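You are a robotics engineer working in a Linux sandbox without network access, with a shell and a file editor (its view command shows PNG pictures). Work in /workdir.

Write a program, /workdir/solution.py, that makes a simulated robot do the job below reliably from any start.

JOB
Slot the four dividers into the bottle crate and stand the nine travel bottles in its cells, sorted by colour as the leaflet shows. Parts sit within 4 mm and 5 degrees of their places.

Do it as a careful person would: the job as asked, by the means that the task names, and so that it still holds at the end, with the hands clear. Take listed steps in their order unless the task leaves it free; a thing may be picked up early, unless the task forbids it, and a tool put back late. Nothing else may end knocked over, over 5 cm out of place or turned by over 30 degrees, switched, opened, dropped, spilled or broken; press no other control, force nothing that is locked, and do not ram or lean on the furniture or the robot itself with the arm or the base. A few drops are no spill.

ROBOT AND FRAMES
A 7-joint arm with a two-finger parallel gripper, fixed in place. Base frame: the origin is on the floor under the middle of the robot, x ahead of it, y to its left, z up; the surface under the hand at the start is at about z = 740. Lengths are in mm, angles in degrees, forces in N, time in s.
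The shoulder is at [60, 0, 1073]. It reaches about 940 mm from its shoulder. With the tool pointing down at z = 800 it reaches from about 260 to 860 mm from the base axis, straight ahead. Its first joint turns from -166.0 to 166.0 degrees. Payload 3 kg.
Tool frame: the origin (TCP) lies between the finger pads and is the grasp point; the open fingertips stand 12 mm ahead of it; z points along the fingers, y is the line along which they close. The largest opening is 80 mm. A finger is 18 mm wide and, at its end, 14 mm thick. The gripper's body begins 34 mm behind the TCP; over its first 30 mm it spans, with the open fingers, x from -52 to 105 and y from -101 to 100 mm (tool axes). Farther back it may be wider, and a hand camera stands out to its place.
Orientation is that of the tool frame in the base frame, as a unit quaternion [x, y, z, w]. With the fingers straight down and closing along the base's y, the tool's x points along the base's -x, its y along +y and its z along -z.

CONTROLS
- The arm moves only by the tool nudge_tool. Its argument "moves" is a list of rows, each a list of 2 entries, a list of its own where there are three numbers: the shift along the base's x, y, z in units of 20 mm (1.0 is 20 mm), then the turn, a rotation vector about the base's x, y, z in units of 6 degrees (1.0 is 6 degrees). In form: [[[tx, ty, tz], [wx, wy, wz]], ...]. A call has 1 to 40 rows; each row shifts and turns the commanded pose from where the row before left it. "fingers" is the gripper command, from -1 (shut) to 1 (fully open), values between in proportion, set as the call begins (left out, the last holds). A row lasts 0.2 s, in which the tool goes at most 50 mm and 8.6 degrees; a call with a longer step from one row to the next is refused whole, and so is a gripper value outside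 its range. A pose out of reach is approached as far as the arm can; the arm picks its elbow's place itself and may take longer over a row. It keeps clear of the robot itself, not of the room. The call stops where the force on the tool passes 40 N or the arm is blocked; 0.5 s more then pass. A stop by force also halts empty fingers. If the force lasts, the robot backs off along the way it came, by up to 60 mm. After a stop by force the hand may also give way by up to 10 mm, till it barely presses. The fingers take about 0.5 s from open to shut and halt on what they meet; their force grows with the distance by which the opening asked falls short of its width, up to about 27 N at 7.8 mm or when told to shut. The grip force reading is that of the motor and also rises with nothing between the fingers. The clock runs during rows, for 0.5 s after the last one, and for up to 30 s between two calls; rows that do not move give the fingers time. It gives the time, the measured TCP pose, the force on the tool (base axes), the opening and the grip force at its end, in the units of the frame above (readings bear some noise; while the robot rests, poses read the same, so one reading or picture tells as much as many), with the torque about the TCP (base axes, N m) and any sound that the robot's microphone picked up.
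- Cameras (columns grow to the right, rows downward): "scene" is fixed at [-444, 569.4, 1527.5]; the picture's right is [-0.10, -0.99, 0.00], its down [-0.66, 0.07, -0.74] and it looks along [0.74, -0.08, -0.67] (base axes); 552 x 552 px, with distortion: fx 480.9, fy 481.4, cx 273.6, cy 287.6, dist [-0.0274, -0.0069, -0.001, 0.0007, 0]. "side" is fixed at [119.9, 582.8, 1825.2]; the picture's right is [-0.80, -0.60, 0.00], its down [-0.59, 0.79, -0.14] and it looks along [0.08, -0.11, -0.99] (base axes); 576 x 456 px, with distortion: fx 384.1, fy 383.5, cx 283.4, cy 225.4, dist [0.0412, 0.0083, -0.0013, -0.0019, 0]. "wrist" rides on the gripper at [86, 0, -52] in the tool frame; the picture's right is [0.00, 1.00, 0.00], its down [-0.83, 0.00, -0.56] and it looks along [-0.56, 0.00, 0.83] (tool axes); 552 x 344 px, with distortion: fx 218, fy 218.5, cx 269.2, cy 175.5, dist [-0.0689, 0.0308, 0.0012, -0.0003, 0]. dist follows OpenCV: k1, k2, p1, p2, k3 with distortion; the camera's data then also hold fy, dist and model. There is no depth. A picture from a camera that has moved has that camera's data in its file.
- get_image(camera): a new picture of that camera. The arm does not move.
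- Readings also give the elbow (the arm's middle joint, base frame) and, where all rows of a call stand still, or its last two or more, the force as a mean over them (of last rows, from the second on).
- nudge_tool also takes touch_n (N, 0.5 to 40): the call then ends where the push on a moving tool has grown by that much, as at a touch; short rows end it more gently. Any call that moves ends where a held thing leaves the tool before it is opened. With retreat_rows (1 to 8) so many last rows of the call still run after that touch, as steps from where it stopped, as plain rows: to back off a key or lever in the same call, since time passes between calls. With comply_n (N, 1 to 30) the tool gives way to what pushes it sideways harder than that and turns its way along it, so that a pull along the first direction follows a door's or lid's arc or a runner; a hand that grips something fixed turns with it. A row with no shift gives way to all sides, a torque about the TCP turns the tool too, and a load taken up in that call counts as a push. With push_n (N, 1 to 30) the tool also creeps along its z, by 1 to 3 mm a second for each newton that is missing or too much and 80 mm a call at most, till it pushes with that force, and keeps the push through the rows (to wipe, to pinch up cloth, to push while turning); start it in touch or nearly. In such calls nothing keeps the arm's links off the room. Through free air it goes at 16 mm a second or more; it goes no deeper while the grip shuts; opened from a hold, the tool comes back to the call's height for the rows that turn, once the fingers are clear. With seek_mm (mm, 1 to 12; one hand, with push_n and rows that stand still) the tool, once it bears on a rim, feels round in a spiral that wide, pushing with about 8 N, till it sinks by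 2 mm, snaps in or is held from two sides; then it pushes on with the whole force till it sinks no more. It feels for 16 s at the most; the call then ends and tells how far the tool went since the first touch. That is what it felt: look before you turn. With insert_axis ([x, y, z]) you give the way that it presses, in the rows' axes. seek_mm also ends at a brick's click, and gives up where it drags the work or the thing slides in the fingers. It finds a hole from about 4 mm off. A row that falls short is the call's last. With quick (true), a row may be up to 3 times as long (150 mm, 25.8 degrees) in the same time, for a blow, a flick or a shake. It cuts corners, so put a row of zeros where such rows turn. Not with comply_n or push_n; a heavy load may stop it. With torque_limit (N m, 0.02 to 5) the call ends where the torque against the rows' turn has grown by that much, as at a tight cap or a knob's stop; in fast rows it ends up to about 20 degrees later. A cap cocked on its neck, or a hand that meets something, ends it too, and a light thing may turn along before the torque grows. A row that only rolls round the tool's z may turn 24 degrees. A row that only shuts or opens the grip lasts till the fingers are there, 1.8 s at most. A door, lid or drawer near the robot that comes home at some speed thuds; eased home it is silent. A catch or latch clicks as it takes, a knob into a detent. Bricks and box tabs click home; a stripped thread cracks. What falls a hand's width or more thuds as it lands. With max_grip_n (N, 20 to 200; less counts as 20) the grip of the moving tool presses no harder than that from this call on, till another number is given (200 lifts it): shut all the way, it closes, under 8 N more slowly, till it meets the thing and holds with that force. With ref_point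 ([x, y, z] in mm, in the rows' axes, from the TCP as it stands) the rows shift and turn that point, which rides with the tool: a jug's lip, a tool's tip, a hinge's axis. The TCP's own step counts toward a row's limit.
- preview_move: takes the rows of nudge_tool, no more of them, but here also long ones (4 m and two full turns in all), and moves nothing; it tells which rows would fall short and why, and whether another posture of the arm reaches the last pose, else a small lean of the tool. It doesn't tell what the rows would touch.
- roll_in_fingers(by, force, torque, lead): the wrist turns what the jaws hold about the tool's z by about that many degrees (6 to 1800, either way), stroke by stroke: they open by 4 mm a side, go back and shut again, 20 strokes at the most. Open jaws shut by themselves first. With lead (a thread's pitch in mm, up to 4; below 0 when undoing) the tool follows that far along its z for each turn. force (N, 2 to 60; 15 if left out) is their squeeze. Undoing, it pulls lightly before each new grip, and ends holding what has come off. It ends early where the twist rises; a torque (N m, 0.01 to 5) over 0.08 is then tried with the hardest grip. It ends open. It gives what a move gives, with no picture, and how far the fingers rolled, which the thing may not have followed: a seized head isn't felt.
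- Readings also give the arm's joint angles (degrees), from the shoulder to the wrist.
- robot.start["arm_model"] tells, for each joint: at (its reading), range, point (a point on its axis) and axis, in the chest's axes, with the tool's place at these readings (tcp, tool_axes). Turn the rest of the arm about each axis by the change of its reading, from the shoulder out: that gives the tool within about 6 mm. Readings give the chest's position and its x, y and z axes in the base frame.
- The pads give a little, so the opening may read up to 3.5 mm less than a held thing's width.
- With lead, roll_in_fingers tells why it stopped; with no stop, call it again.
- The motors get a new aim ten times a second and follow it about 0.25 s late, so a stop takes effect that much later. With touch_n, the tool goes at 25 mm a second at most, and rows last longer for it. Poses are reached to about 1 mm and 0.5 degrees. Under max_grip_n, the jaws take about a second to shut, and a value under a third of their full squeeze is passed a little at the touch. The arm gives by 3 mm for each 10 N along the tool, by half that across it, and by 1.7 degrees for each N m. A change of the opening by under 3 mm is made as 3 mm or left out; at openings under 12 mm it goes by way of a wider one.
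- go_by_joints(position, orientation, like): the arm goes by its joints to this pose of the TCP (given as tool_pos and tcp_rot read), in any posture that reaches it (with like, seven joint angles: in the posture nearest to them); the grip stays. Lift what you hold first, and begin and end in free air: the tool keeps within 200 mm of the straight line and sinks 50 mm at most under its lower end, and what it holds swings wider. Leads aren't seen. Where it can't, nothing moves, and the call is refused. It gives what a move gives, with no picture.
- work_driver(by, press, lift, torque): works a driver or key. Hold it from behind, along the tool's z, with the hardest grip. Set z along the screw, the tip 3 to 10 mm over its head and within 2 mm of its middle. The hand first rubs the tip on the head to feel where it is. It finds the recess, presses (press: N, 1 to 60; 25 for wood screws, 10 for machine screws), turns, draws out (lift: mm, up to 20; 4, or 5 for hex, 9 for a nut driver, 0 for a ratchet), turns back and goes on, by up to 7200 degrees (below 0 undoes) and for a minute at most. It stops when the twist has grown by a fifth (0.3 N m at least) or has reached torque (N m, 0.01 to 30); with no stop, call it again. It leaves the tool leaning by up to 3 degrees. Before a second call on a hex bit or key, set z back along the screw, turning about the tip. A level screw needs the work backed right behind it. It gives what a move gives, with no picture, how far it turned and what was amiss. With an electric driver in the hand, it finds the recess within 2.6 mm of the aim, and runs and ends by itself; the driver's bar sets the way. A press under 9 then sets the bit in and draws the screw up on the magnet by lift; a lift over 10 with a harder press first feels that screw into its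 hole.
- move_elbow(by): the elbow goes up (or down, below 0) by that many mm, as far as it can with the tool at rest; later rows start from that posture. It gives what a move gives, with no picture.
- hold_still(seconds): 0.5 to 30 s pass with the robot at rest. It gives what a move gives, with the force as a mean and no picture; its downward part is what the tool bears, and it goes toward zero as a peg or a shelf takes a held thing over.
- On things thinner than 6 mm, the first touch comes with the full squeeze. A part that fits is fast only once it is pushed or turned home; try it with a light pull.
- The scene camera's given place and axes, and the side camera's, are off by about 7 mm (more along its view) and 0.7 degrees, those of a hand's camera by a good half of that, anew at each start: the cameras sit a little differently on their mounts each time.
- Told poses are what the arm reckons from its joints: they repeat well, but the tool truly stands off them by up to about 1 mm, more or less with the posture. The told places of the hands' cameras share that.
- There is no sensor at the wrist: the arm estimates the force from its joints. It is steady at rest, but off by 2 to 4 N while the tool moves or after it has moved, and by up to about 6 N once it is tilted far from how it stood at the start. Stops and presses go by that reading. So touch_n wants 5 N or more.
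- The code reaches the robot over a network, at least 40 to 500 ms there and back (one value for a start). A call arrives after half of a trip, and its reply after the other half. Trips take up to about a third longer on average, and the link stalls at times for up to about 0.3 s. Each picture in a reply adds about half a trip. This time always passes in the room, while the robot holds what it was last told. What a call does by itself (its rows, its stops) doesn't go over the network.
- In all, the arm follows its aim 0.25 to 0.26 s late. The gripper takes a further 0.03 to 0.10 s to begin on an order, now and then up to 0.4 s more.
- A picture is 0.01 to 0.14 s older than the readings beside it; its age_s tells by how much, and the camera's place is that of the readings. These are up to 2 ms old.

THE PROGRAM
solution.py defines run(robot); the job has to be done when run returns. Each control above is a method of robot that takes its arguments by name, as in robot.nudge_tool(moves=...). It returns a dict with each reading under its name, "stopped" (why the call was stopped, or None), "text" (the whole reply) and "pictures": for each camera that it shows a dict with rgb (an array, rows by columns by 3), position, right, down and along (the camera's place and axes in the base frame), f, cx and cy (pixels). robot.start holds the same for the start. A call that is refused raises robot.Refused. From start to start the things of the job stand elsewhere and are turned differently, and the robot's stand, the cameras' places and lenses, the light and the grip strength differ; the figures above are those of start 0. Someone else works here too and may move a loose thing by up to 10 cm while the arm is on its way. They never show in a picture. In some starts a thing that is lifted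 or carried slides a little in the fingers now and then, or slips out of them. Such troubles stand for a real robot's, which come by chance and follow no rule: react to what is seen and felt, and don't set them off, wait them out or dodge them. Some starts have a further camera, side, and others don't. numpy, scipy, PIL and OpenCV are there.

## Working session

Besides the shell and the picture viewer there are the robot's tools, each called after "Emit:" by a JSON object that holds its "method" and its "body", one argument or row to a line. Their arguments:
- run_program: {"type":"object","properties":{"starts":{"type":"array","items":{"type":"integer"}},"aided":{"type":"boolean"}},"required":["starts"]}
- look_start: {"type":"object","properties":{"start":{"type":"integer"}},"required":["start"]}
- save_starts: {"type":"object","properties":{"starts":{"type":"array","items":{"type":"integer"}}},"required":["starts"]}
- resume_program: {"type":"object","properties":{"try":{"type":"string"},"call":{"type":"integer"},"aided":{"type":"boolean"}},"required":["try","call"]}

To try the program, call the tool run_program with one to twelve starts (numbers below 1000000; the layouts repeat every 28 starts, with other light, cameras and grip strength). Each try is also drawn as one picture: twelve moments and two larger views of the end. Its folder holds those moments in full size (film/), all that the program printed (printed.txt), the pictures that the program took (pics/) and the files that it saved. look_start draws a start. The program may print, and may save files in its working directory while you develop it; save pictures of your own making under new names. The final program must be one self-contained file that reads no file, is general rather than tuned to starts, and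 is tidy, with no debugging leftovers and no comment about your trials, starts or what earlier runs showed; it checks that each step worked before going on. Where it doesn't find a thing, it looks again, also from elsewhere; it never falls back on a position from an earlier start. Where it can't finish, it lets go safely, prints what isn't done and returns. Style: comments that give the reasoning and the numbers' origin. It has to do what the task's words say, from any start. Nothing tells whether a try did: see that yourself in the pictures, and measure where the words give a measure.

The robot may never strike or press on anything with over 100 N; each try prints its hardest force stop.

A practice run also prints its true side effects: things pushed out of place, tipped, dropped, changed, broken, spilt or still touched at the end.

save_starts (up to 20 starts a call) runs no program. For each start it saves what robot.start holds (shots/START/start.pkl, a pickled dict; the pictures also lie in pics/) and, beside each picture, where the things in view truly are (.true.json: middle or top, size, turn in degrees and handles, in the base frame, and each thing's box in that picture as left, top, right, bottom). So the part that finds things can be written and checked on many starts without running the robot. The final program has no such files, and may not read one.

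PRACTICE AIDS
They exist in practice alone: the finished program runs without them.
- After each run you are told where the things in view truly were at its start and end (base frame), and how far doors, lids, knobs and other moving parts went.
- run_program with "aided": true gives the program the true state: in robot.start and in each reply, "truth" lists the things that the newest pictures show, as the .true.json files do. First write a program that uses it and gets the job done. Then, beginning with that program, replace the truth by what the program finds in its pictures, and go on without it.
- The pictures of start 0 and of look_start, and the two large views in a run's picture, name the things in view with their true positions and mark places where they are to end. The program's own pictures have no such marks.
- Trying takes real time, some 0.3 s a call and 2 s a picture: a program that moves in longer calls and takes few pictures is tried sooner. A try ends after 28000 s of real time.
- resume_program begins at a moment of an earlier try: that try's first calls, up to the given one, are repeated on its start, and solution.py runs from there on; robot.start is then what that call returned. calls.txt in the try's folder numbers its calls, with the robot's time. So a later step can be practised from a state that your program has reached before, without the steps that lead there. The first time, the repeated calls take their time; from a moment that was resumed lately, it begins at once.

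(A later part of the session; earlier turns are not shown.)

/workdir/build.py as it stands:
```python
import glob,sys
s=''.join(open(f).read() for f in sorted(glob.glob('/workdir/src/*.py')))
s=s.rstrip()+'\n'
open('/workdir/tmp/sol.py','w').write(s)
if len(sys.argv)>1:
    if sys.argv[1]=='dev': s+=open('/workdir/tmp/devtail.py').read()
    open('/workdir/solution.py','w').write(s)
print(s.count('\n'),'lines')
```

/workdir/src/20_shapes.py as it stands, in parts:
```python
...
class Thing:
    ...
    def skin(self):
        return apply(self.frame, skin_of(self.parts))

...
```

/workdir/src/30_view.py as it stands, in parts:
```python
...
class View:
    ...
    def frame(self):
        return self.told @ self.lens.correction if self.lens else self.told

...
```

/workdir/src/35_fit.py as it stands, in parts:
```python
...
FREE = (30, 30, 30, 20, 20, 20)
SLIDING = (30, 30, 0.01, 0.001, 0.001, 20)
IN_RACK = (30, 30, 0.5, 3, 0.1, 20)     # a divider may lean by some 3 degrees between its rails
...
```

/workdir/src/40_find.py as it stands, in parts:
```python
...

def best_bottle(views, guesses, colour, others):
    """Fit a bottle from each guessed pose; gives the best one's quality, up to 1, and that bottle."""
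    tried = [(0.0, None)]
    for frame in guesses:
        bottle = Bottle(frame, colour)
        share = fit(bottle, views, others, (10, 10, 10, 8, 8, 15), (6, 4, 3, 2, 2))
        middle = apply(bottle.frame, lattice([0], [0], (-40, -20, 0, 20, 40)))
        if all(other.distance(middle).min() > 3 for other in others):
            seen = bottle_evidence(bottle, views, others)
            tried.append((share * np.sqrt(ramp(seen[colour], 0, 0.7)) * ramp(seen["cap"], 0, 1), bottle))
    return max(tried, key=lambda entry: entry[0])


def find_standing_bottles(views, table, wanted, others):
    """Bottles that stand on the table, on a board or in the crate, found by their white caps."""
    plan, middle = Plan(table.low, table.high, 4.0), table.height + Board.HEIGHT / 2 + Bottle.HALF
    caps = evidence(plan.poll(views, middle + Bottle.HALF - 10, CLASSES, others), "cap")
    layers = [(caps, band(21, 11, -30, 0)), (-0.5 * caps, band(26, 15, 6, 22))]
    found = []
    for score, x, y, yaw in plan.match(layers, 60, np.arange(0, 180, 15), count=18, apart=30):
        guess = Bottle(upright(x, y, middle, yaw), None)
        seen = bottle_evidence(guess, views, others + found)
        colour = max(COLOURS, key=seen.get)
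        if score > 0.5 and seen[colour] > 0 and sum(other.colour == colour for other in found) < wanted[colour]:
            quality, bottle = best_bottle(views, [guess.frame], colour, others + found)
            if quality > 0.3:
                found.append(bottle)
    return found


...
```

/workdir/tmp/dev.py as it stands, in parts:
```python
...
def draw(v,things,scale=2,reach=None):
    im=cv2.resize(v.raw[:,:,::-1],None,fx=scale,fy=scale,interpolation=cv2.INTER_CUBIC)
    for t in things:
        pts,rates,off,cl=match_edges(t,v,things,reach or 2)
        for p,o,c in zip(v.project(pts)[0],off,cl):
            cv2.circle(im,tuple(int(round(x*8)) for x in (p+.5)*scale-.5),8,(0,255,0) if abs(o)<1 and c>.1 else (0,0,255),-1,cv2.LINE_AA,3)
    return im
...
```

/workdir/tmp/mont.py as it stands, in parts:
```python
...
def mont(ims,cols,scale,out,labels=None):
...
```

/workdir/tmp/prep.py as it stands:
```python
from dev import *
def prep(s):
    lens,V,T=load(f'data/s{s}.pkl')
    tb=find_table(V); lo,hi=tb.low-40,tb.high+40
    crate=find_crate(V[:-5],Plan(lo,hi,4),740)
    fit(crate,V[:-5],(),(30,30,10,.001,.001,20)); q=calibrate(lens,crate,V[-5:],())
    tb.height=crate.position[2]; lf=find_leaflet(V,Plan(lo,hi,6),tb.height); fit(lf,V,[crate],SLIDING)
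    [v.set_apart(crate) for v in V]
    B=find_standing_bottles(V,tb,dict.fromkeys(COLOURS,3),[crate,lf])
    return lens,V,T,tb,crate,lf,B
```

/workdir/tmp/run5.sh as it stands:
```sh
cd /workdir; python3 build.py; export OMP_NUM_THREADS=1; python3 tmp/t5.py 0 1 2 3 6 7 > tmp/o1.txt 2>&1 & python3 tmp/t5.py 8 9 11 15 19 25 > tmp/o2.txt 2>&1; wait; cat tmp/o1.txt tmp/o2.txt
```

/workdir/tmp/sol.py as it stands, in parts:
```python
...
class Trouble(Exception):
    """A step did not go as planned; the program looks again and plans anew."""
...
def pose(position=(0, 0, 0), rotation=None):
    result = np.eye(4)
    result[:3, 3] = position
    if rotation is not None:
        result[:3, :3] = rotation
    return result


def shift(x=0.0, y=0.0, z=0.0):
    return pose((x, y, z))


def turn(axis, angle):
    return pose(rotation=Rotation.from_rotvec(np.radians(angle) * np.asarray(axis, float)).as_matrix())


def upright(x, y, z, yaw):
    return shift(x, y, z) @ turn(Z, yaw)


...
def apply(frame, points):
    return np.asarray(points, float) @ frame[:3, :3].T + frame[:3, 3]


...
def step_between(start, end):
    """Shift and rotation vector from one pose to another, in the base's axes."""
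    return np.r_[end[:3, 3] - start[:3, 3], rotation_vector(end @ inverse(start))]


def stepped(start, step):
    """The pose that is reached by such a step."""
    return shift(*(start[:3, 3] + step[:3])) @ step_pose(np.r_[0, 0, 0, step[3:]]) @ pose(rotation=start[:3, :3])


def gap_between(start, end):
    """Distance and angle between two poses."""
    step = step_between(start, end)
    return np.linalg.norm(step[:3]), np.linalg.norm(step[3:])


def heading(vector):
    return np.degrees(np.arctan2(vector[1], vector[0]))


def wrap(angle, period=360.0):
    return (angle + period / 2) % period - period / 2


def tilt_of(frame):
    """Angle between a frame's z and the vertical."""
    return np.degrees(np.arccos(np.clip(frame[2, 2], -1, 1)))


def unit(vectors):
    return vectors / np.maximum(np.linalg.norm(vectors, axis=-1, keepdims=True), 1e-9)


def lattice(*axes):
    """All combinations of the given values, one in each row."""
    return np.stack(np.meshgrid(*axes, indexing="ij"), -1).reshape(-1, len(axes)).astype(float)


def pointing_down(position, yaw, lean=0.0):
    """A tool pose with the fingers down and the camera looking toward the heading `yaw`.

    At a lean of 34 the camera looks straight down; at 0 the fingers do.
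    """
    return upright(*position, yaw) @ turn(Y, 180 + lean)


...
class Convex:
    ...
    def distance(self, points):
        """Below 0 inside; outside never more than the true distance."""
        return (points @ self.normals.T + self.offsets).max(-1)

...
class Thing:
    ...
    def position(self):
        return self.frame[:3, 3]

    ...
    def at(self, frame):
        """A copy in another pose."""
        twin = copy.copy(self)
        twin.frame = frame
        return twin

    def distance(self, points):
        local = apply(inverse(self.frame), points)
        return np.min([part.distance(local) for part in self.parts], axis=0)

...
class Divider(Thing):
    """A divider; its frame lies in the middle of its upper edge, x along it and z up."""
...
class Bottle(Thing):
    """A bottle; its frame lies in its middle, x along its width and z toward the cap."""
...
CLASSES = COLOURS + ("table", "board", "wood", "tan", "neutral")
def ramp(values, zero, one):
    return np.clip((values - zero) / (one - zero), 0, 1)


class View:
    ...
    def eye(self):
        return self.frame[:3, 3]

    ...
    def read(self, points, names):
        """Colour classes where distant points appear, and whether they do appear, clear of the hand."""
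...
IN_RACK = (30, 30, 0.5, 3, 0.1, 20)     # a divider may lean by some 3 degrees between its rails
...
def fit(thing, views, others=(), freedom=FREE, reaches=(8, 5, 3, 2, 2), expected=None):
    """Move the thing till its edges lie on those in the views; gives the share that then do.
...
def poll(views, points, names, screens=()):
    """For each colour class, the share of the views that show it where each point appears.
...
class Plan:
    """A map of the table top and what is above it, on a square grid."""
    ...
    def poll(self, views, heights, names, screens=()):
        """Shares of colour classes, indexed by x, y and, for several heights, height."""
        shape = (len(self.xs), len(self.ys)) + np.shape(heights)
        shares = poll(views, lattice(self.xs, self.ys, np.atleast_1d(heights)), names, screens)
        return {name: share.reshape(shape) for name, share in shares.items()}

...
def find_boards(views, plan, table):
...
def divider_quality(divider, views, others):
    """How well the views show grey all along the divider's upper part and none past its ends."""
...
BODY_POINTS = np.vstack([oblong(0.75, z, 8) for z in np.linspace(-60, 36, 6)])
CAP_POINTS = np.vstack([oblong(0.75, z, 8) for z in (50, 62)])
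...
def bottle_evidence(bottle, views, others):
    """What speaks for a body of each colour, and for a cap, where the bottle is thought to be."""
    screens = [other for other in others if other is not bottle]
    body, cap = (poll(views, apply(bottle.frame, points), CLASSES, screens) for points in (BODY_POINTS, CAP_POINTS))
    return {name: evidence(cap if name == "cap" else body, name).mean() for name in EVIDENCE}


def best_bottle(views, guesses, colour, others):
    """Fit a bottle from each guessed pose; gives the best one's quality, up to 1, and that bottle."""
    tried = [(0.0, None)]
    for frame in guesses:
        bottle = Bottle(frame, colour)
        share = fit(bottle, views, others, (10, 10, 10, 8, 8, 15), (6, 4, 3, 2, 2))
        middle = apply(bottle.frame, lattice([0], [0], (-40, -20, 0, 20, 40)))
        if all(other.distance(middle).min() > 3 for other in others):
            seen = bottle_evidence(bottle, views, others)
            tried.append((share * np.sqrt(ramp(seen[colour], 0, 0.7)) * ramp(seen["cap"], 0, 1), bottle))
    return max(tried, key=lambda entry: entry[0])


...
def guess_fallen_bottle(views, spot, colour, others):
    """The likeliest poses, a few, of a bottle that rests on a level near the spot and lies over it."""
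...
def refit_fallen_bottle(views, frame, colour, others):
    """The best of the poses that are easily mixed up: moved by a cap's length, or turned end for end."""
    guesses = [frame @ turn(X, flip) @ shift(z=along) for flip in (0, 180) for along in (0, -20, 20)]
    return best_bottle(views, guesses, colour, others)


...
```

View /workdir/tmp/a.png

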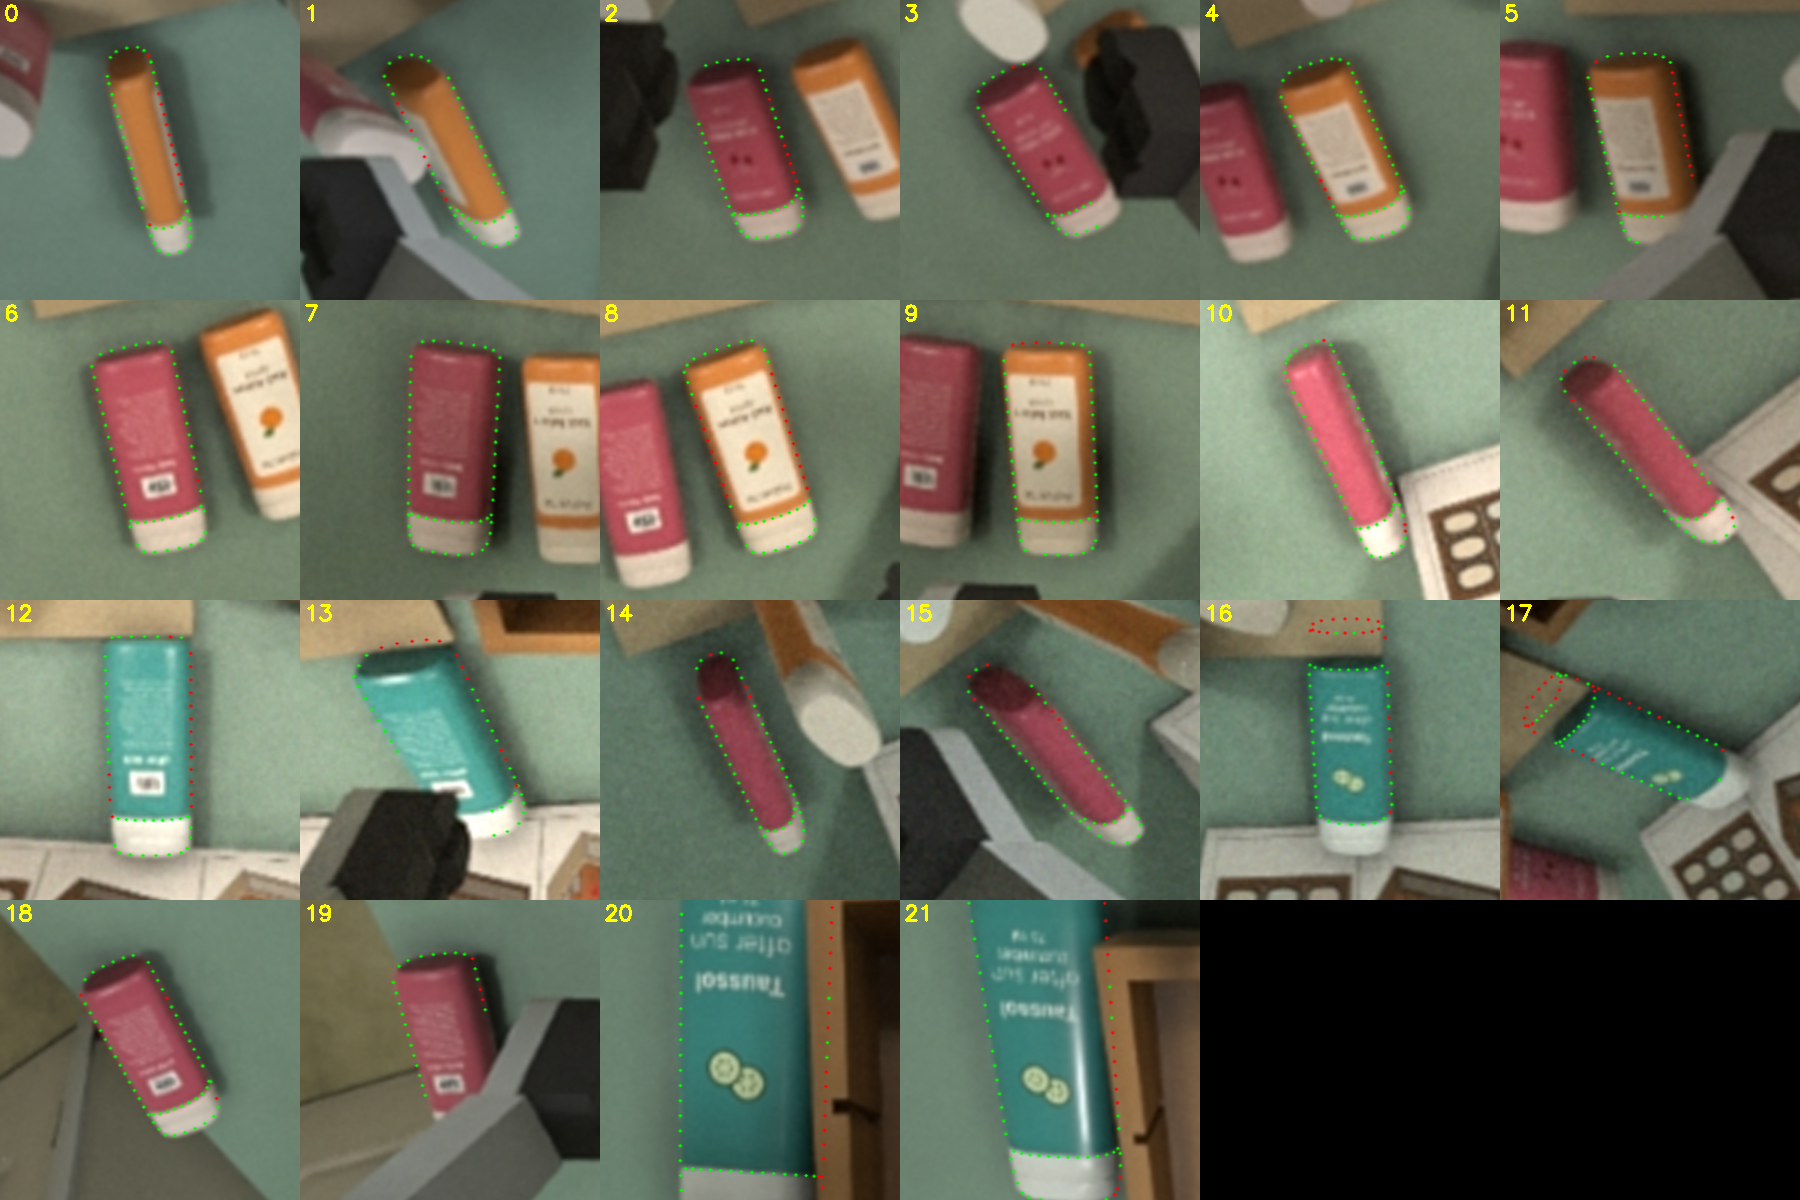

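```bash
cd /workdir && python3 - <<'E'
p='src/40_find.py'; s=open(p).read()
s=s.replace('''    body, cap = (poll(views, apply(bottle.frame, points), CLASSES, screens) for points in (BODY_POINTS, CAP_POINTS))
''','''    trunk = bottle.at(bottle.frame @ shift(z=Bottle.SHOULDER - Bottle.HALF))   # it may hide its own cap
    body = poll(views, apply(bottle.frame, BODY_POINTS), CLASSES, screens)
    cap = poll(views, apply(bottle.frame, CAP_POINTS), CLASSES, screens + [trunk])
''')
s=s.replace('''tried.append((share * np.sqrt(ramp(seen[colour], 0, 0.7)) * ramp(seen["cap"], 0, 1), bottle))''','''tried.append((share * np.sqrt(ramp(seen[colour], 0, 0.7) * ramp(seen["cap"], 0, 0.7)), bottle))''')
s=s.replace('''for along in (0, -20, 20)]''','''for along in (0, -20, -10, 20)]''')
open(p,'w').write(s)
E
bash tmp/run5.sh | grep -v "standing\|div"
cat > tmp/t8.py <<'E'
from prep import *
import sol
for s in (0,11):
    lens,V,T,tb,crate,lf,B=prep(s); O=[crate,lf]
    for t in T:
        if 'divider' in t['name']:
            d=Divider(upright(*t['centre'][:2],818,t['yaw']),t['name'].split()[0]); sh=fit(d,V,O,IN_RACK,(6,4,3,2))
            print(s,t['name'],t['centre'],sh,divider_quality(d,V,O),lf.distance(d.position[None]), [v.read(apply(d.frame,[[-80,0,0],[80,0,0]]),['neutral'])[1].sum() for v in V])
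    print([b.position for b in find_boards(V,Plan(tb.low-40,tb.high+40,6),740)])
E
python3 tmp/t8.py
```

```text
910 lines
    9 o e1 t0/0 q0.85/0.59 | t e0 t1/0 q0.91/0.72 | t e0 t0/0 q0.93/0.81 | t e1 t0/0 q0.86/0.59 | p e1 t0/0 q0.93/0.90 | p e1 t0/0 q0.91/0.78 | p e0 t0/0 q0.93/0.74 | o e1 t0/0 q0.87/0.63 | o e2 t92/91 q0.89/1.58 15.5
    9 o e1 t1/0 q0.83/0.43 | t e1 t1/0 q0.81/0.75 | p e0 t0/0 q0.76/0.77 | p e1 t1/0 q0.90/0.89 | t e1 t0/0 q0.89/1.25 | t e1 t0/0 q0.87/1.43 | o e1 t0/0 q0.82/0.57 | p e2 t91/90 q0.90/1.13 | o e3 t91/90 q0.92/1.07 19.5
    9 o e2 t0/0 q0.85/0.58 | t e2 t0/0 q0.97/0.69 | p e3 t0/0 q0.94/0.85 | t e3 t0/0 q0.91/0.73 | p e3 t0/0 q0.90/0.69 | o e2 t0/0 q0.89/0.65 | p e2 t0/0 q0.90/0.73 | o e2 t0/0 q0.91/0.69 | t e3 t91/91 q0.87/1.85 13.6
    9 o e2 t1/0 q0.91/0.58 | t e2 t0/0 q0.96/1.15 | p e2 t0/0 q0.97/0.99 | o e2 t0/0 q0.87/0.66 | t e2 t0/0 q0.85/0.79 | t e2 t0/0 q0.94/1.41 | p e2 t0/0 q0.92/0.85 | p e2 t91/90 q0.80/1.13 | o e1 t44/44 q0.85/0.68 18.9
    9 o e0 t0/0 q0.84/0.36 | p e1 t0/0 q0.85/0.75 | t e0 t0/0 q0.84/0.78 | p e1 t0/0 q0.84/0.72 | p e1 t0/0 q0.79/0.69 | t e1 t0/0 q0.70/0.38 | o e1 t0/0 q0.78/0.53 | t e0 t57/57 q0.77/1.79 | o e1 t45/46 q0.77/0.93 21.0
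    9 o e2 t0/0 q0.90/0.73 | o e3 t1/0 q0.82/0.59 | t e2 t0/0 q0.88/0.82 | p e2 t0/0 q0.91/0.76 | t e2 t0/0 q0.89/0.70 | p e2 t0/0 q0.89/0.79 | o e2 t0/0 q0.85/0.66 | p e3 t91/90 q0.92/1.08 | t e2 t90/90 q0.89/1.44 20.1
    9 t e1 t0/0 q0.87/0.74 | o e1 t0/0 q0.83/0.28 | t e1 t0/0 q0.92/0.88 | p e1 t0/0 q0.92/0.64 | p e2 t0/0 q0.84/0.69 | t e1 t0/0 q0.76/0.30 | o e2 t0/0 q0.90/0.43 | p e1 t91/90 q0.92/1.11 | o e2 t91/90 q0.87/0.91 19.4
    9 t e2 t0/0 q0.92/0.50 | o e2 t0/0 q0.88/0.35 | p e1 t0/0 q0.93/0.66 | t e2 t0/0 q0.89/0.77 | o e1 t0/0 q0.87/0.83 | p e1 t0/0 q0.96/0.83 | p e2 t0/0 q0.98/1.00 | o e1 t1/0 q0.84/1.18 | t e2 t90/90 q0.85/1.79 16.7
    9 t e2 t0/0 q0.87/0.72 | p e1 t0/0 q0.85/0.79 | p e2 t0/0 q0.89/0.72 | t e1 t1/0 q0.81/0.54 | o e2 t0/0 q0.83/0.67 | o e2 t1/0 q0.84/0.29 | o e2 t0/0 q0.85/0.56 | p e2 t1/0 q0.86/0.76 | t e1 t0/0 q0.88/1.05 9.4
    9 o e1 t0/0 q0.77/0.34 | p e1 t1/0 q0.77/0.60 | t e2 t1/0 q0.81/0.36 | o e2 t1/0 q0.73/0.41 | t e1 t1/0 q0.69/0.26 | o e1 t0/0 q0.72/0.69 | p e1 t0/0 q0.88/0.65 | p e3 t91/91 q0.78/1.12 | t e20 t89/90 q0.59/1.57 17.0
    9 p e2 t0/0 q0.87/0.83 | t e2 t0/0 q0.91/0.97 | o e1 t0/0 q0.93/0.76 | o e2 t1/0 q0.90/0.66 | p e1 t0/0 q0.92/0.85 | o e2 t0/0 q0.88/0.80 | t e9 t9/0 q0.45/0.97 | p e3 t91/90 q0.93/0.78 | t e35 t25/0 q0.43/0.72 18.3
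    9 o e2 t1/0 q0.82/0.53 | t e2 t0/0 q0.85/0.91 | p e2 t0/0 q0.89/0.80 | t e2 t0/0 q0.89/0.93 | p e2 t0/0 q0.89/0.87 | o e2 t0/0 q0.89/0.43 | o e2 t1/0 q0.83/1.01 | p e1 t90/91 q0.91/1.13 | t e10 t88/87 q0.59/1.72 20.4
0 long divider [94.0, 830.0, 783.0] 0.7207977207977208 0.6785749 [129.36] [np.int64(0), np.int64(0), np.int64(1), np.int64(0), np.int64(0), np.int64(0), np.int64(2), np.int64(1), np.int64(1), np.int64(0), np.int64(0), np.int64(0), np.int64(1), np.int64(2), np.int64(0), np.int64(1)]
0 short divider [23.0, 725.0, 783.0] 0.8328767123287671 0.73787785 [236.69] [np.int64(0), np.int64(0), np.int64(1), np.int64(1), np.int64(2), np.int64(1), np.int64(2), np.int64(2), np.int64(1), np.int64(0), np.int64(0), np.int64(0), np.int64(1), np.int64(2), np.int64(0), np.int64(1)]
0 long divider [92.0, 756.0, 783.0] 0.7505668934240363 0.82309467 [174.79] [np.int64(0), np.int64(0), np.int64(1), np.int64(0), np.int64(2), np.int64(1), np.int64(1), np.int64(1), np.int64(2), np.int64(0), np.int64(0), np.int64(0), np.int64(1), np.int64(2), np.int64(0), np.int64(1)]
0 short divider [21.0, 652.0, 783.0] 0.7793103448275862 0.67503303 [285.58] [np.int64(0), np.int64(0), np.int64(1), np.int64(1), np.int64(1), np.int64(1), np.int64(2), np.int64(2), np.int64(1), np.int64(0), np.int64(0), np.int64(0), np.int64(1), np.int64(2), np.int64(0), np.int64(1)]
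[array([ 60., 736., 740.]), array([438., 322., 740.])]
11 long divider [818.0, -79.0, 783.0] 0.7780548628428927 0.12876776 [191.5] [np.int64(0), np.int64(1), np.int64(0), np.int64(1), np.int64(0), np.int64(0), np.int64(0), np.int64(0), np.int64(1), np.int64(0), np.int64(1), np.int64(0), np.int64(1), np.int64(2), np.int64(0), np.int64(1)]
11 short divider [751.0, 28.0, 783.0] 0.7852941176470588 0.6613834 [299.75] [np.int64(1), np.int64(1), np.int64(2), np.int64(0), np.int64(0), np.int64(0), np.int64(0), np.int64(0), np.int64(1), np.int64(2), np.int64(2), np.int64(0), np.int64(0), np.int64(1), np.int64(0), np.int64(0)]
11 long divider [751.0, -48.0, 783.0] 0.698876404494382 0.37413722 [244.34] [np.int64(0), np.int64(1), np.int64(0), np.int64(1), np.int64(0), np.int64(0), np.int64(0), np.int64(0), np.int64(1), np.int64(1), np.int64(2), np.int64(0), np.int64(1), np.int64(2), np.int64(0), np.int64(1)]
11 short divider [684.0, 60.0, 783.0] 0.7861842105263158 0.64314014 [356.03] [np.int64(2), np.int64(1), np.int64(2), np.int64(0), np.int64(0), np.int64(0), np.int64(0), np.int64(0), np.int64(1), np.int64(2), np.int64(2), np.int64(0), np.int64(0), np.int64(2), np.int64(0), np.int64(0)]
[array([748.,  -8., 740.]), array([ 274., -470.,  740.])]
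```

```bash
cd /workdir && cat > tmp/t8.py <<'E'
from prep import *
ims=[]
for s in (15,25):
    lens,V,T,tb,crate,lf,B=prep(s); O=[crate,lf]+B
    t=[t for t in T if 'teal' in t['name'] and t['tilt']>5][0]; c='teal'; P=np.array(t['centre'],float)
    print([ (x['centre'],x['yaw']) for x in T if 'leaf' in x['name']], apply(lf.frame,[0,96.5,0]),heading(lf.frame[:3,0]))
    G=guess_fallen_bottle(V,np.r_[P[:2],tb.height],c,O)
    q,b0=best_bottle(V,G,c,O)
    for flip in (0,180):
      for al in (0,-20,-10,20):
        b=Bottle(b0.frame@turn(X,flip)@shift(z=al),c); sh=fit(b,V,O,(10,10,10,8,8,15),(6,4,3,2,2)); e=bottle_evidence(b,V,O)
        print('   ',b.position-P,round(tilt_of(b.frame)),round(heading(b.frame[:3,2])),round(sh,2),round(e[c],2),round(e['cap'],2),lf.distance(b.skin).min().round(1),b.skin[:,2].min().round(1))
    ims+=[draw(V[i],[lf],2) for i in (7,8)]
mont(ims,2,.8,'tmp/a.png')
E
python3 tmp/t8.py
```

```text
[([756.0, 64.0, 873.0], -85.0)] [760.28  63.56 739.52] -85.15130012622116
    [-2.38 -1.03 -1.14] 91 7 0.72 1.81 0.3 12.9 738.1
    [-23.79  -3.39  -1.4 ] 91 7 0.54 1.26 -0.34 31.6 737.7
    [-2.44 -1.04 -1.14] 91 7 0.71 1.81 0.3 13.0 738.1
    [19.46  1.43 -1.08] 89 6 0.58 1.57 0.6 -5.5 737.8
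    [-1.68 -1.01 -0.69] 89 -173 0.69 1.52 -0.51 5.4 738.6
    [14.46  0.89 -1.16] 91 -174 0.49 1.24 -0.49 -5.0 737.9
    [-0.05 -0.75 -1.38] 90 -173 0.65 1.46 -0.49 4.0 738.2
    [-24.45  -3.59  -1.38] 90 -173 0.57 1.81 -0.67 25.3 738.3
[([636.0, 691.0, 873.0], -44.0)] [639.33 697.76 740.23] -44.25500382162564
    [12.25 13.1   1.06] 86 45 0.63 1.62 0.74 2.2 739.0
    [0.8  1.54 0.58] 88 45 0.84 1.79 0.04 15.2 741.6
    [0.92 1.76 0.49] 88 45 0.85 1.79 0.05 14.8 741.7
    [28.   28.61  2.72] 86 45 0.67 1.29 0.12 -15.1 741.2
    [15.14 16.    1.46] 94 -136 0.64 1.28 -0.48 -9.2 739.5
    [31.11 31.81  2.74] 92 -134 0.68 0.82 -0.47 -21.0 743.2
    [18.61 19.19  1.79] 93 -135 0.7 1.11 -0.48 -11.8 740.9
    [1.08 1.85 0.4 ] 93 -135 0.79 1.6 -0.47 6.4 739.6
```

View /workdir/tmp/a.png

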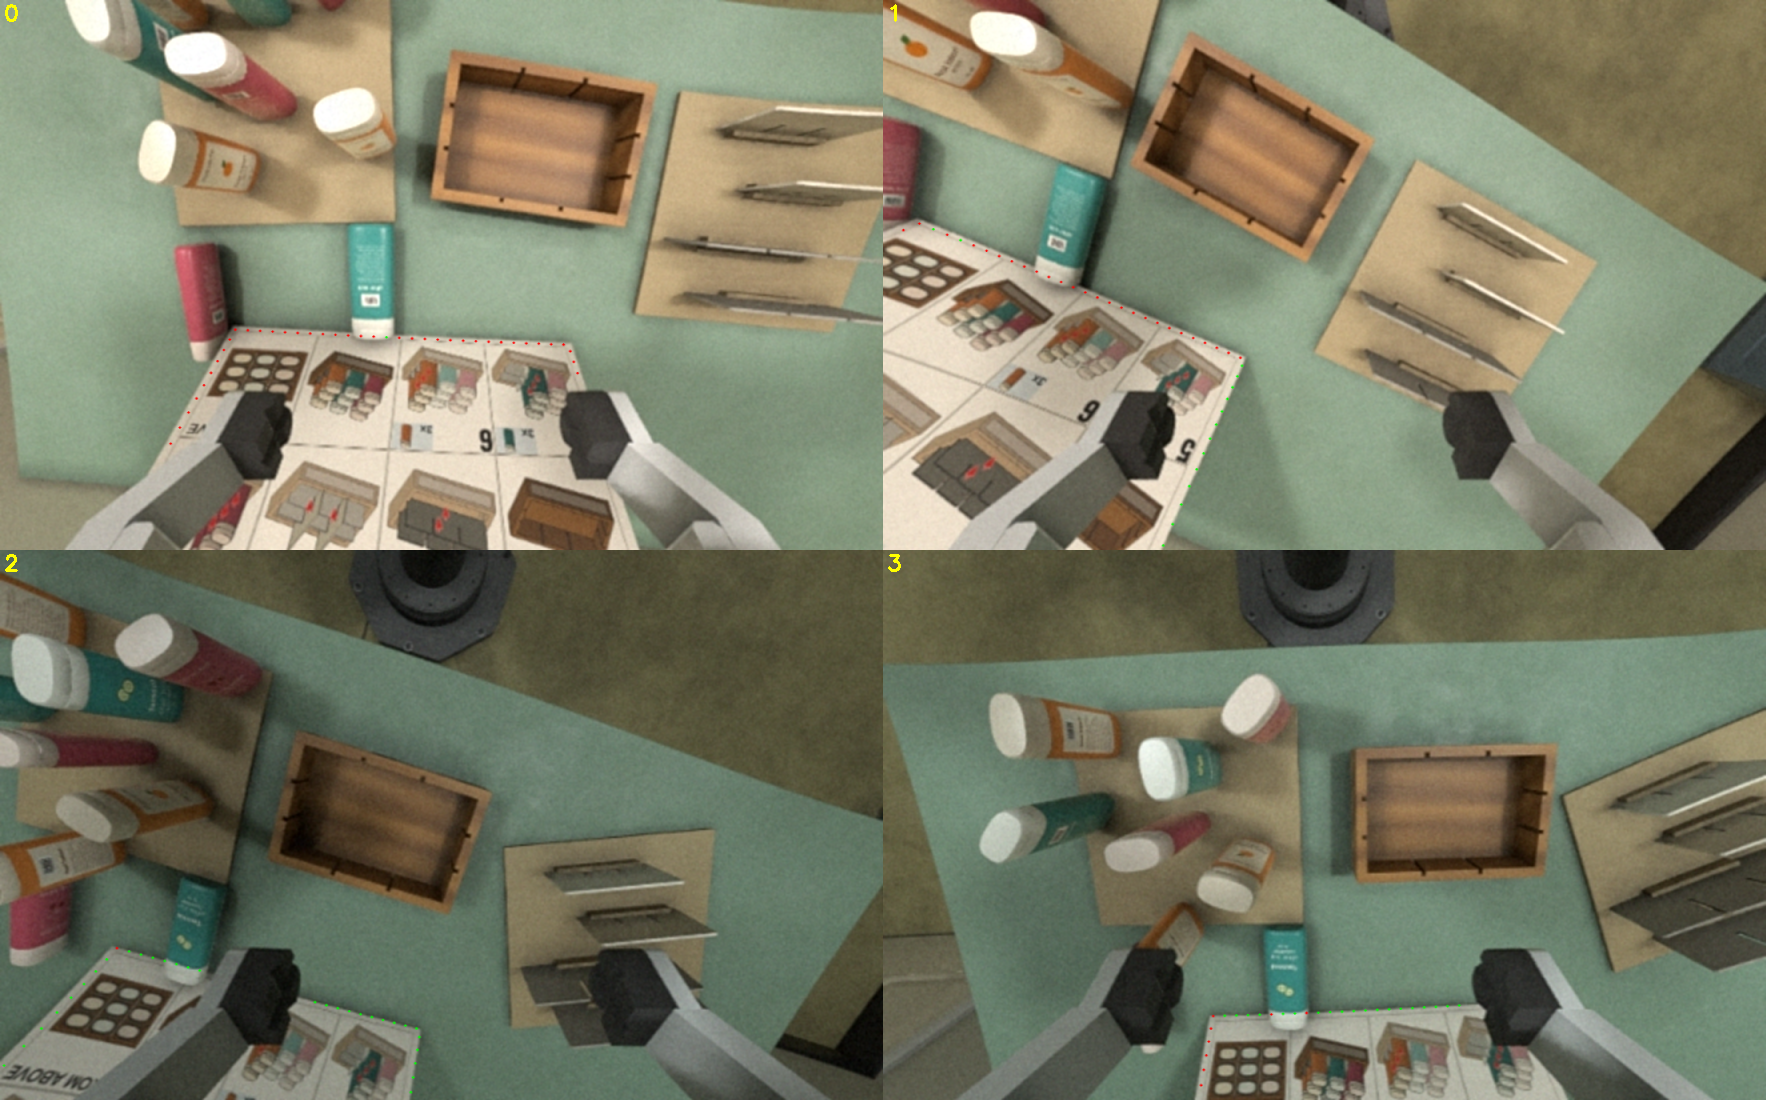

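```bash
cd /workdir && python3 - <<'E'
p='src/40_find.py'; s=open(p).read()
a=s.index('def best_bottle'); b=s.index('def find_standing_bottles')
s=s[:a]+'''def bottle_quality(bottle, share, views, others):
    """From 0 to 1, given the share of its edges that fit.

    A cap takes on some colour from what is near it, so it only has to be no ground.
    """
    seen = bottle_evidence(bottle, views, others)
    return share * np.sqrt(ramp(seen[bottle.colour], 0, 0.6)) * ramp(seen["cap"], -0.5, 0.1)


def best_bottle(views, guesses, colour, others, freedom=NEARBY):
    """Fit a bottle from the guessed poses in turn; gives the best one's quality and that bottle."""
    best = (0.0, None)
    for frame in guesses:
        bottle = Bottle(frame, colour)
        share = fit(bottle, views, others, freedom, (6, 4, 3, 2, 2))
        middle = apply(bottle.frame, lattice([0], [0], (-40, -20, 0, 20, 40)))
        if all(other.distance(middle).min() > 3 for other in others):
            best = max(best, (bottle_quality(bottle, share, views, others), bottle), key=lambda entry: entry[0])
        if best[0] > 0.8:
            break
    return best


'''+s[b:]
s=s.replace('''            quality, bottle = best_bottle(views, [guess.frame], colour, others + found)
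            if quality > 0.3:''','''            guesses = [guess.frame @ turn(Z, angle) for angle in (0, 60, 120)]
            quality, bottle = best_bottle(views, guesses, colour, others + found, UPRIGHT)
            if quality > 0.3:''')
s=s.replace('''        if quality > 0.3:
            found.append(bottle)
            tried''','''        if quality > 0.4:
            found.append(bottle)
            tried''')
open(p,'w').write(s)
p='src/35_fit.py'; s=open(p).read()
s=s.replace('''SLIDING = (30,''','''NEARBY = (10, 10, 10, 8, 8, 15)
UPRIGHT = (10, 10, 4, 0.3, 0.3, 15)
SLIDING = (30,''')
open(p,'w').write(s)
E
bash tmp/run5.sh | grep -v "standing\|div" | sed 's/| [pto] e[0-3] t[01]\/0 q[0-9./]* //g'
cat > src/50_arm.py <<'E'
# ---------------------------------------------------------------------------- the arm

class Kinematics:
    """The arm's joints as the robot describes them, to plan for reach and for room round the links."""

    WRIST_BACK = 207.0      # from the TCP back along the tool to the level of the wrist's joints
    LINK_RADIUS = 65.0
    STRETCHED = 38.0        # the elbow is straight at 27 degrees, where the arm loses control of its reach

    def __init__(self, start):
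        model = start["arm_model"]
        chest = pose(start["chest position"], np.transpose(start["chest axes"]))
        self.rest = np.array(model["at"])
        self.points = apply(chest, model["point"])
        self.axes = unit(np.array(model["axis"]) @ chest[:3, :3].T)
        self.tool = chest @ pose(model["tcp"], np.transpose(model["tool_axes"]))
        self.shoulder = self.points[0]
        self.low, self.high = (np.array(model["range"]) + [10, -10]).T
        self.low[3], self.high[3] = self.STRETCHED, self.high[3] + 5

    def chain(self, joints):
        """The tool's pose, and each joint's point and axis."""
        turns = np.tile(np.eye(4), (len(joints), 1, 1))
        turns[:, :3, :3] = Rotation.from_rotvec(self.axes * (joints - self.rest)[:, None], degrees=True).as_matrix()
        turns[:, :3, 3] = self.points - np.einsum("nij,nj->ni", turns[:, :3, :3], self.points)
        frames = np.array(list(itertools.accumulate(turns, np.matmul)))
        points = np.einsum("nij,nj->ni", frames[:, :3, :3], self.points) + frames[:, :3, 3]
        return frames[-1] @ self.tool, points, np.einsum("nij,nj->ni", frames[:, :3, :3], self.axes)

    def solve(self, target, joints=None):
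        """Joint angles for a tool pose with the elbow up, near the given ones; None if out of reach."""
        back = target[:3, 3] - self.WRIST_BACK * target[:3, 2] - self.shoulder
        if np.linalg.norm(back) > 815:   # upper arm, forearm and wrist in one line
            return None
        if joints is None:
            azimuth = heading(back)
            middle = (self.low[6] + self.high[6]) / 2
            joints = np.array([azimuth, 20, 0, 100, 0, 60, middle + wrap(azimuth + 90 - heading(target[:3, 1]) - middle)])
        scale = np.array([1, 1, 1, 4, 4, 4])
        upright_elbow = np.diag([0, 0, 0.01, 0, 0, 0, 0])
        for _ in range(25):
            tool, points, axes = self.chain(joints)
            error = scale * step_between(tool, target)
            if np.linalg.norm(error) < 0.3:
                return joints
            rates = scale * np.c_[np.radians(np.cross(axes, tool[:3, 3] - points)), axes]
            step = np.linalg.solve(rates @ rates.T + 0.1 * np.eye(7) + upright_elbow, rates @ error - upright_elbow @ joints)
            joints = np.clip(joints + step / max(1, np.abs(step).max() / 25), self.low, self.high)
        return None

    def links(self, joints):
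        """Centres of balls that hold the forearm and the wrist."""
        _, points, axes = self.chain(joints)
        return np.vstack([np.linspace(points[3], points[4], 6), points[5] + np.outer((-50, 50), axes[5])])

    def drawn_in(self, frame, height, radius):
        """The pose raised to a height, its wrist no farther from the shoulder than `radius`."""
        out = (frame[:3, 3] - self.WRIST_BACK * frame[:3, 2] - self.shoulder)[:2]
        wanted = np.clip(np.linalg.norm(out), 300, radius)
        return shift(*(wanted * unit(out) - out), height - frame[2, 3]) @ frame


class Arm:
    """Moves the tool and keeps the last readings."""

    ROW_SHIFT, ROW_TURN, ROWS = 45.0, 8.0, 40    # within a call's limits
    TOUCH = 8.0                                  # twice the error of the force reading

    def __init__(self, robot):
        self.robot, self.model = robot, Kinematics(robot.start)
        self.holding = False
        self.take(robot.start)
        self.aim = self.tool     # rows count from the commanded pose, which no reply tells

    def take(self, reply):
        self.tool = pose(reply["tool_pos"], Rotation.from_quat(reply["tcp_rot"]).as_matrix())
        self.joints = np.array(reply["joint angles"])
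        self.opening, self.force = reply["finger_gap"], np.array(reply["wrist_force"])
        self.stopped = reply["stopped"]

    def finish(self, reply, target):
        """Tells whether the tool has got to the target."""
        self.take(reply)
        distance, angle = gap_between(self.tool, target)
        arrived = not self.stopped and distance < 4 and angle < 2
        self.aim = target if arrived else self.tool
        if self.holding and self.opening < 1:
            self.holding = False
            raise Trouble("the part slipped out of the fingers")
        return arrived

    def attempt(self, *targets, pace=1.0, **options):
        """Go in straight lines through the targets; tells whether the tool got there."""
        rows, last = [], self.aim
        for target in targets:
            step = step_between(last, target)
            count = int(max(np.linalg.norm(step[:3]) / self.ROW_SHIFT, np.linalg.norm(step[3:]) / self.ROW_TURN) / pace) + 1
            rows += [[(step[:3] / count / 20).tolist(), (step[3:] / count / 6).tolist()]] * count
            last = target
        for first in range(0, len(rows), self.ROWS):
            reply = self.robot.nudge_tool(moves=rows[first:first + self.ROWS], **options)
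            if reply["stopped"]:
                break
        return self.finish(reply, last)

    def move(self, *targets, **options):
        if not self.attempt(*targets, **options):
            raise Trouble(self.stopped or "the arm fell short")

    def feel(self, *targets):
        """Go slowly and stop at a touch; tells whether the tool got there."""
        return self.attempt(*targets, touch_n=self.TOUCH)

    def settle(self, target):
        """Come to a pose always from the same side, so that the joints' friction leaves the same error."""
        sideways = unit(np.cross(Z, target[:3, 3]))
        self.move(stepped(target, np.r_[3 * sideways + 8 * Z, -1.5 * Z]), target, pace=0.2)

    def travel(self, target):
        """Swing round to a pose in free air. Going by joints keeps the elbow up and the wrist unwound."""
        goal = self.model.solve(target)
        if goal is None:
            raise Trouble("a pose is out of reach")
        legs = int(abs(goal[0] - self.joints[0] + goal[2] - self.joints[2]) / 50) + 1   # a long arc is refused
        for joints in np.linspace(self.joints, goal, legs + 1)[1:]:
            frame = target if np.allclose(joints, goal) else self.model.chain(joints)[0]
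            quaternion = Rotation.from_matrix(frame[:3, :3]).as_quat()
            reply = self.robot.go_by_joints(position=frame[:3, 3].tolist(), orientation=quaternion.tolist(),
                                            like=joints.tolist())
            if not self.finish(reply, frame):
                raise Trouble(self.stopped or "the arm fell short")

    def set_fingers(self, opening):
        self.holding = False
        self.attempt(self.aim, self.aim, self.aim, fingers=float(np.clip(opening / 40 - 1, -1, 1)))

    def grip(self):
        self.set_fingers(0)
        self.holding = self.opening > 1


E
cat > tmp/devtail.py <<'E'


def run(robot):
    import time
    np.set_printoptions(precision=2,suppress=True,linewidth=170)
    arm=Arm(robot)
    for az,r,yaw,lean in ((0,400,0,15),(25,400,25,15),(95,570,95,22),(-30,500,150,0),(30,500,-50,0),(60,750,60,0),(0,300,0,0),(10,550,10,45),(10,550,190,-45),(10,550,100,45)):
        T=pointing_down([60+r*np.cos(np.radians(az)),r*np.sin(np.radians(az)),1060],yaw,lean)
        t=time.time(); q=arm.model.solve(T); t1=time.time()
        try: arm.travel(T)
        except (Trouble,robot.Refused) as e: print('ERR',e)
        print(az,r,yaw,lean,q,arm.joints,step_between(T,arm.tool),round(t1-t,3),round(time.time()-t1,2))
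    print(robot.hold_still(seconds=.5)['t'])
E
python3 build.py dev
```

```text
923 lines
    9 o e1 t0/0 q0.84/0.59 | o e2 t92/91 q0.89/1.58 16.4
    9 o e1 t1/0 q0.83/0.43 | p e2 t91/90 q0.89/1.13 | o e3 t91/90 q0.92/1.06 15.4
    9 o e2 t0/0 q0.86/0.57 | t e3 t91/91 q0.87/1.85 14.0
    9 o e2 t1/0 q0.91/0.57 | p e2 t91/90 q0.80/1.13 | o e1 t44/44 q0.85/0.68 16.8
    9 o e0 t0/0 q0.84/0.37 | t e0 t57/57 q0.77/1.79 | o e1 t45/46 q0.77/0.93 22.4
    9 o e2 t0/0 q0.90/0.73 | p e3 t91/90 q0.92/1.08 | t e2 t90/90 q0.89/1.44 14.4
    9 t e1 t0/0 q0.87/0.73 | p e1 t91/90 q0.92/1.11 | o e2 t91/90 q0.87/0.91 17.7
    9 t e2 t0/0 q0.92/0.50 | t e2 t90/90 q0.85/1.79 14.2
    9 t e2 t0/0 q0.86/0.72 12.5
    9 o e1 t0/0 q0.78/0.34 | p e3 t91/91 q0.78/1.12 | t e3 t91/90 q0.71/1.81 20.0
    9 p e2 t0/0 q0.86/0.83 | p e3 t91/90 q0.90/1.00 10.1
    9 o e2 t1/0 q0.82/0.53 | p e1 t90/91 q0.91/1.13 | t e2 t88/87 q0.84/1.79 19.2
1077 lines
```

Emit:
{"method": "run_program", "body": {
  "starts": [12]
}}

```text
start 12: the program ran to its end; ended at 42 s after 16 calls; force stops 0; side effects: none; picture: runs/008_start12/film.png
truly, at the start (base frame, mm): long divider middle [506.0, 527.0, 783.0], turned -84.0 degrees; short divider middle [381.0, 513.0, 783.0], turned -84.0 degrees; long divider middle [449.0, 481.0, 783.0], turned -84.0 degrees; short divider middle [323.0, 467.0, 783.0], turned -84.0 degrees; pink travel bottle middle [362.0, -84.0, 814.0], turned -89.0 degrees; pink travel bottle middle [296.0, 42.0, 814.0], turned 140.0 degrees; pink travel bottle middle [581.0, -146.0, 806.0], turned 112.0 degrees; teal travel bottle middle [522.0, 47.0, 814.0], turned 161.0 degrees; teal travel bottle middle [454.0, -136.0, 814.0], turned -124.0 degrees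; teal travel bottle middle [309.0, -76.0, 814.0], turned -92.0 degrees; orange travel bottle middle [309.0, -164.0, 814.0], turned -92.0 degrees; orange travel bottle middle [515.0, -33.0, 814.0], turned 119.0 degrees; orange travel bottle middle [389.0, 40.0, 814.0], turned -75.0 degrees; bottle crate middle [425.0, 220.0, 767.0], turned -90.0 degrees; parts board middle [401.0, -77.0, 744.0], turned -90.0 degrees; leaflet middle [789.0, 287.0, 873.0], turned -80.0 degrees
truly, at the end (base frame, mm): long divider middle [506.0, 527.0, 783.0], turned -84.0 degrees; short divider middle [381.0, 513.0, 783.0], turned -84.0 degrees; long divider middle [449.0, 481.0, 783.0], turned -84.0 degrees; short divider middle [323.0, 467.0, 783.0], turned -84.0 degrees; pink travel bottle middle [362.0, -84.0, 814.0], turned -89.0 degrees; pink travel bottle middle [296.0, 42.0, 814.0], turned 140.0 degrees; pink travel bottle middle [581.0, -146.0, 806.0], turned 112.0 degrees; teal travel bottle middle [522.0, 47.0, 814.0], turned 161.0 degrees; teal travel bottle middle [454.0, -136.0, 814.0], turned -124.0 degrees; teal travel bottle middle [309.0, -76.0, 814.0], turned -92.0 degrees; orange travel bottle middle [309.0, -164.0, 814.0], turned -92.0 degrees; orange travel bottle middle [515.0, -33.0, 814.0], turned 119.0 degrees; orange travel bottle middle [389.0, 40.0, 814.0], turned -75.0 degrees; leaflet middle [789.0, 287.0, 873.0], turned -80.0 degrees; bottle crate middle [425.0, 220.0, 767.0], turned -90.0 degrees; parts board middle [401.0, -77.0, 744.0], turned -90.0 degrees
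0 400 0 15 [ -0.   -15.81  -0.01 135.21  -0.01  75.58   0.01] [  0.4 -15.8  -0.4 135.3  -0.1  75.3   0.2] [ 0.4  -0.7  -0.2  -0.03 -0.18 -0.23] 0.004 0.29
25 400 25 15 [ 25.   -15.81  -0.01 135.2   -0.01  75.58   0.  ] [ 24.4 -15.6   0.7 135.    0.1  75.8  -0.1] [-0.22  0.45  0.   -0.23  0.13  0.06] 0.001 0.35
95 570 95 22 [94.98 18.41 -0.01 92.74 -0.   90.83 -0.01] [92.4 18.5  3.  92.8 -0.8 90.8  0.5] [-0.02  0.07 -0.1  -0.03 -0.01  0.04] 0.001 0.94
-30 500 150 0 [ -30.01   -7.37   -0.01  128.8    -0.01   58.56 -180.  ] [ -29.6   -7.4   -0.3  128.9   -0.1   58.6 -179.8] [-0.51  0.1   0.   -0.11  0.03 -0.13] 0.002 2.01
30 500 -50 0 [ 30.    -7.37  -0.01 128.79  -0.01  58.56  80.01] [ 29.8  -7.3   0.2 128.6   0.2  58.7  80. ] [-0.01  0.4   0.2   0.1   0.21 -0.05] 0.001 1.77
60 750 60 0 [59.98 40.93 -0.01 59.82  0.   79.23 -0.01] [59.1 41.   1.7 59.7 -1.3 79.3  0.5] [-0.8   0.38  0.3  -0.1  -0.06  0.1 ] 0.002 0.58
0 300 0 0 [  0.   -46.38  -0.01 160.79  -0.01  65.58   0.02] [  0.1 -46.4  -0.1 160.8   0.   65.6   0.1] [-0.4  0.3 -0.1  0.   0.   0. ] 0.002 1.11
10 550 10 45 [  9.99  33.2   -0.01  72.34   0.   119.44  -0.  ] [  9.4  33.2   0.9  72.4  -0.3 119.5   0.5] [-0.34  0.49  0.2  -0.13 -0.02 -0.13] 0.001 0.66
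10 550 190 -45 [   9.99   33.22   -0.01   72.33    0.    119.44 -180.  ] [   8.2   33.2    2.7   72.5   -1.   119.3 -179.1] [-0.14  0.39 -0.2  -0.14 -0.17  0.12] 0.002 1.18
10 550 100 45 [ 31.81   7.09  -8.81 115.56 -44.26  75.36 -58.29] [ 30.    7.2  -6.8 115.5 -44.4  75.6 -58.1] [-0.24  0.79 -0.3  -0.01 -0.02 -0.07] 0.001 0.72
42.2
```

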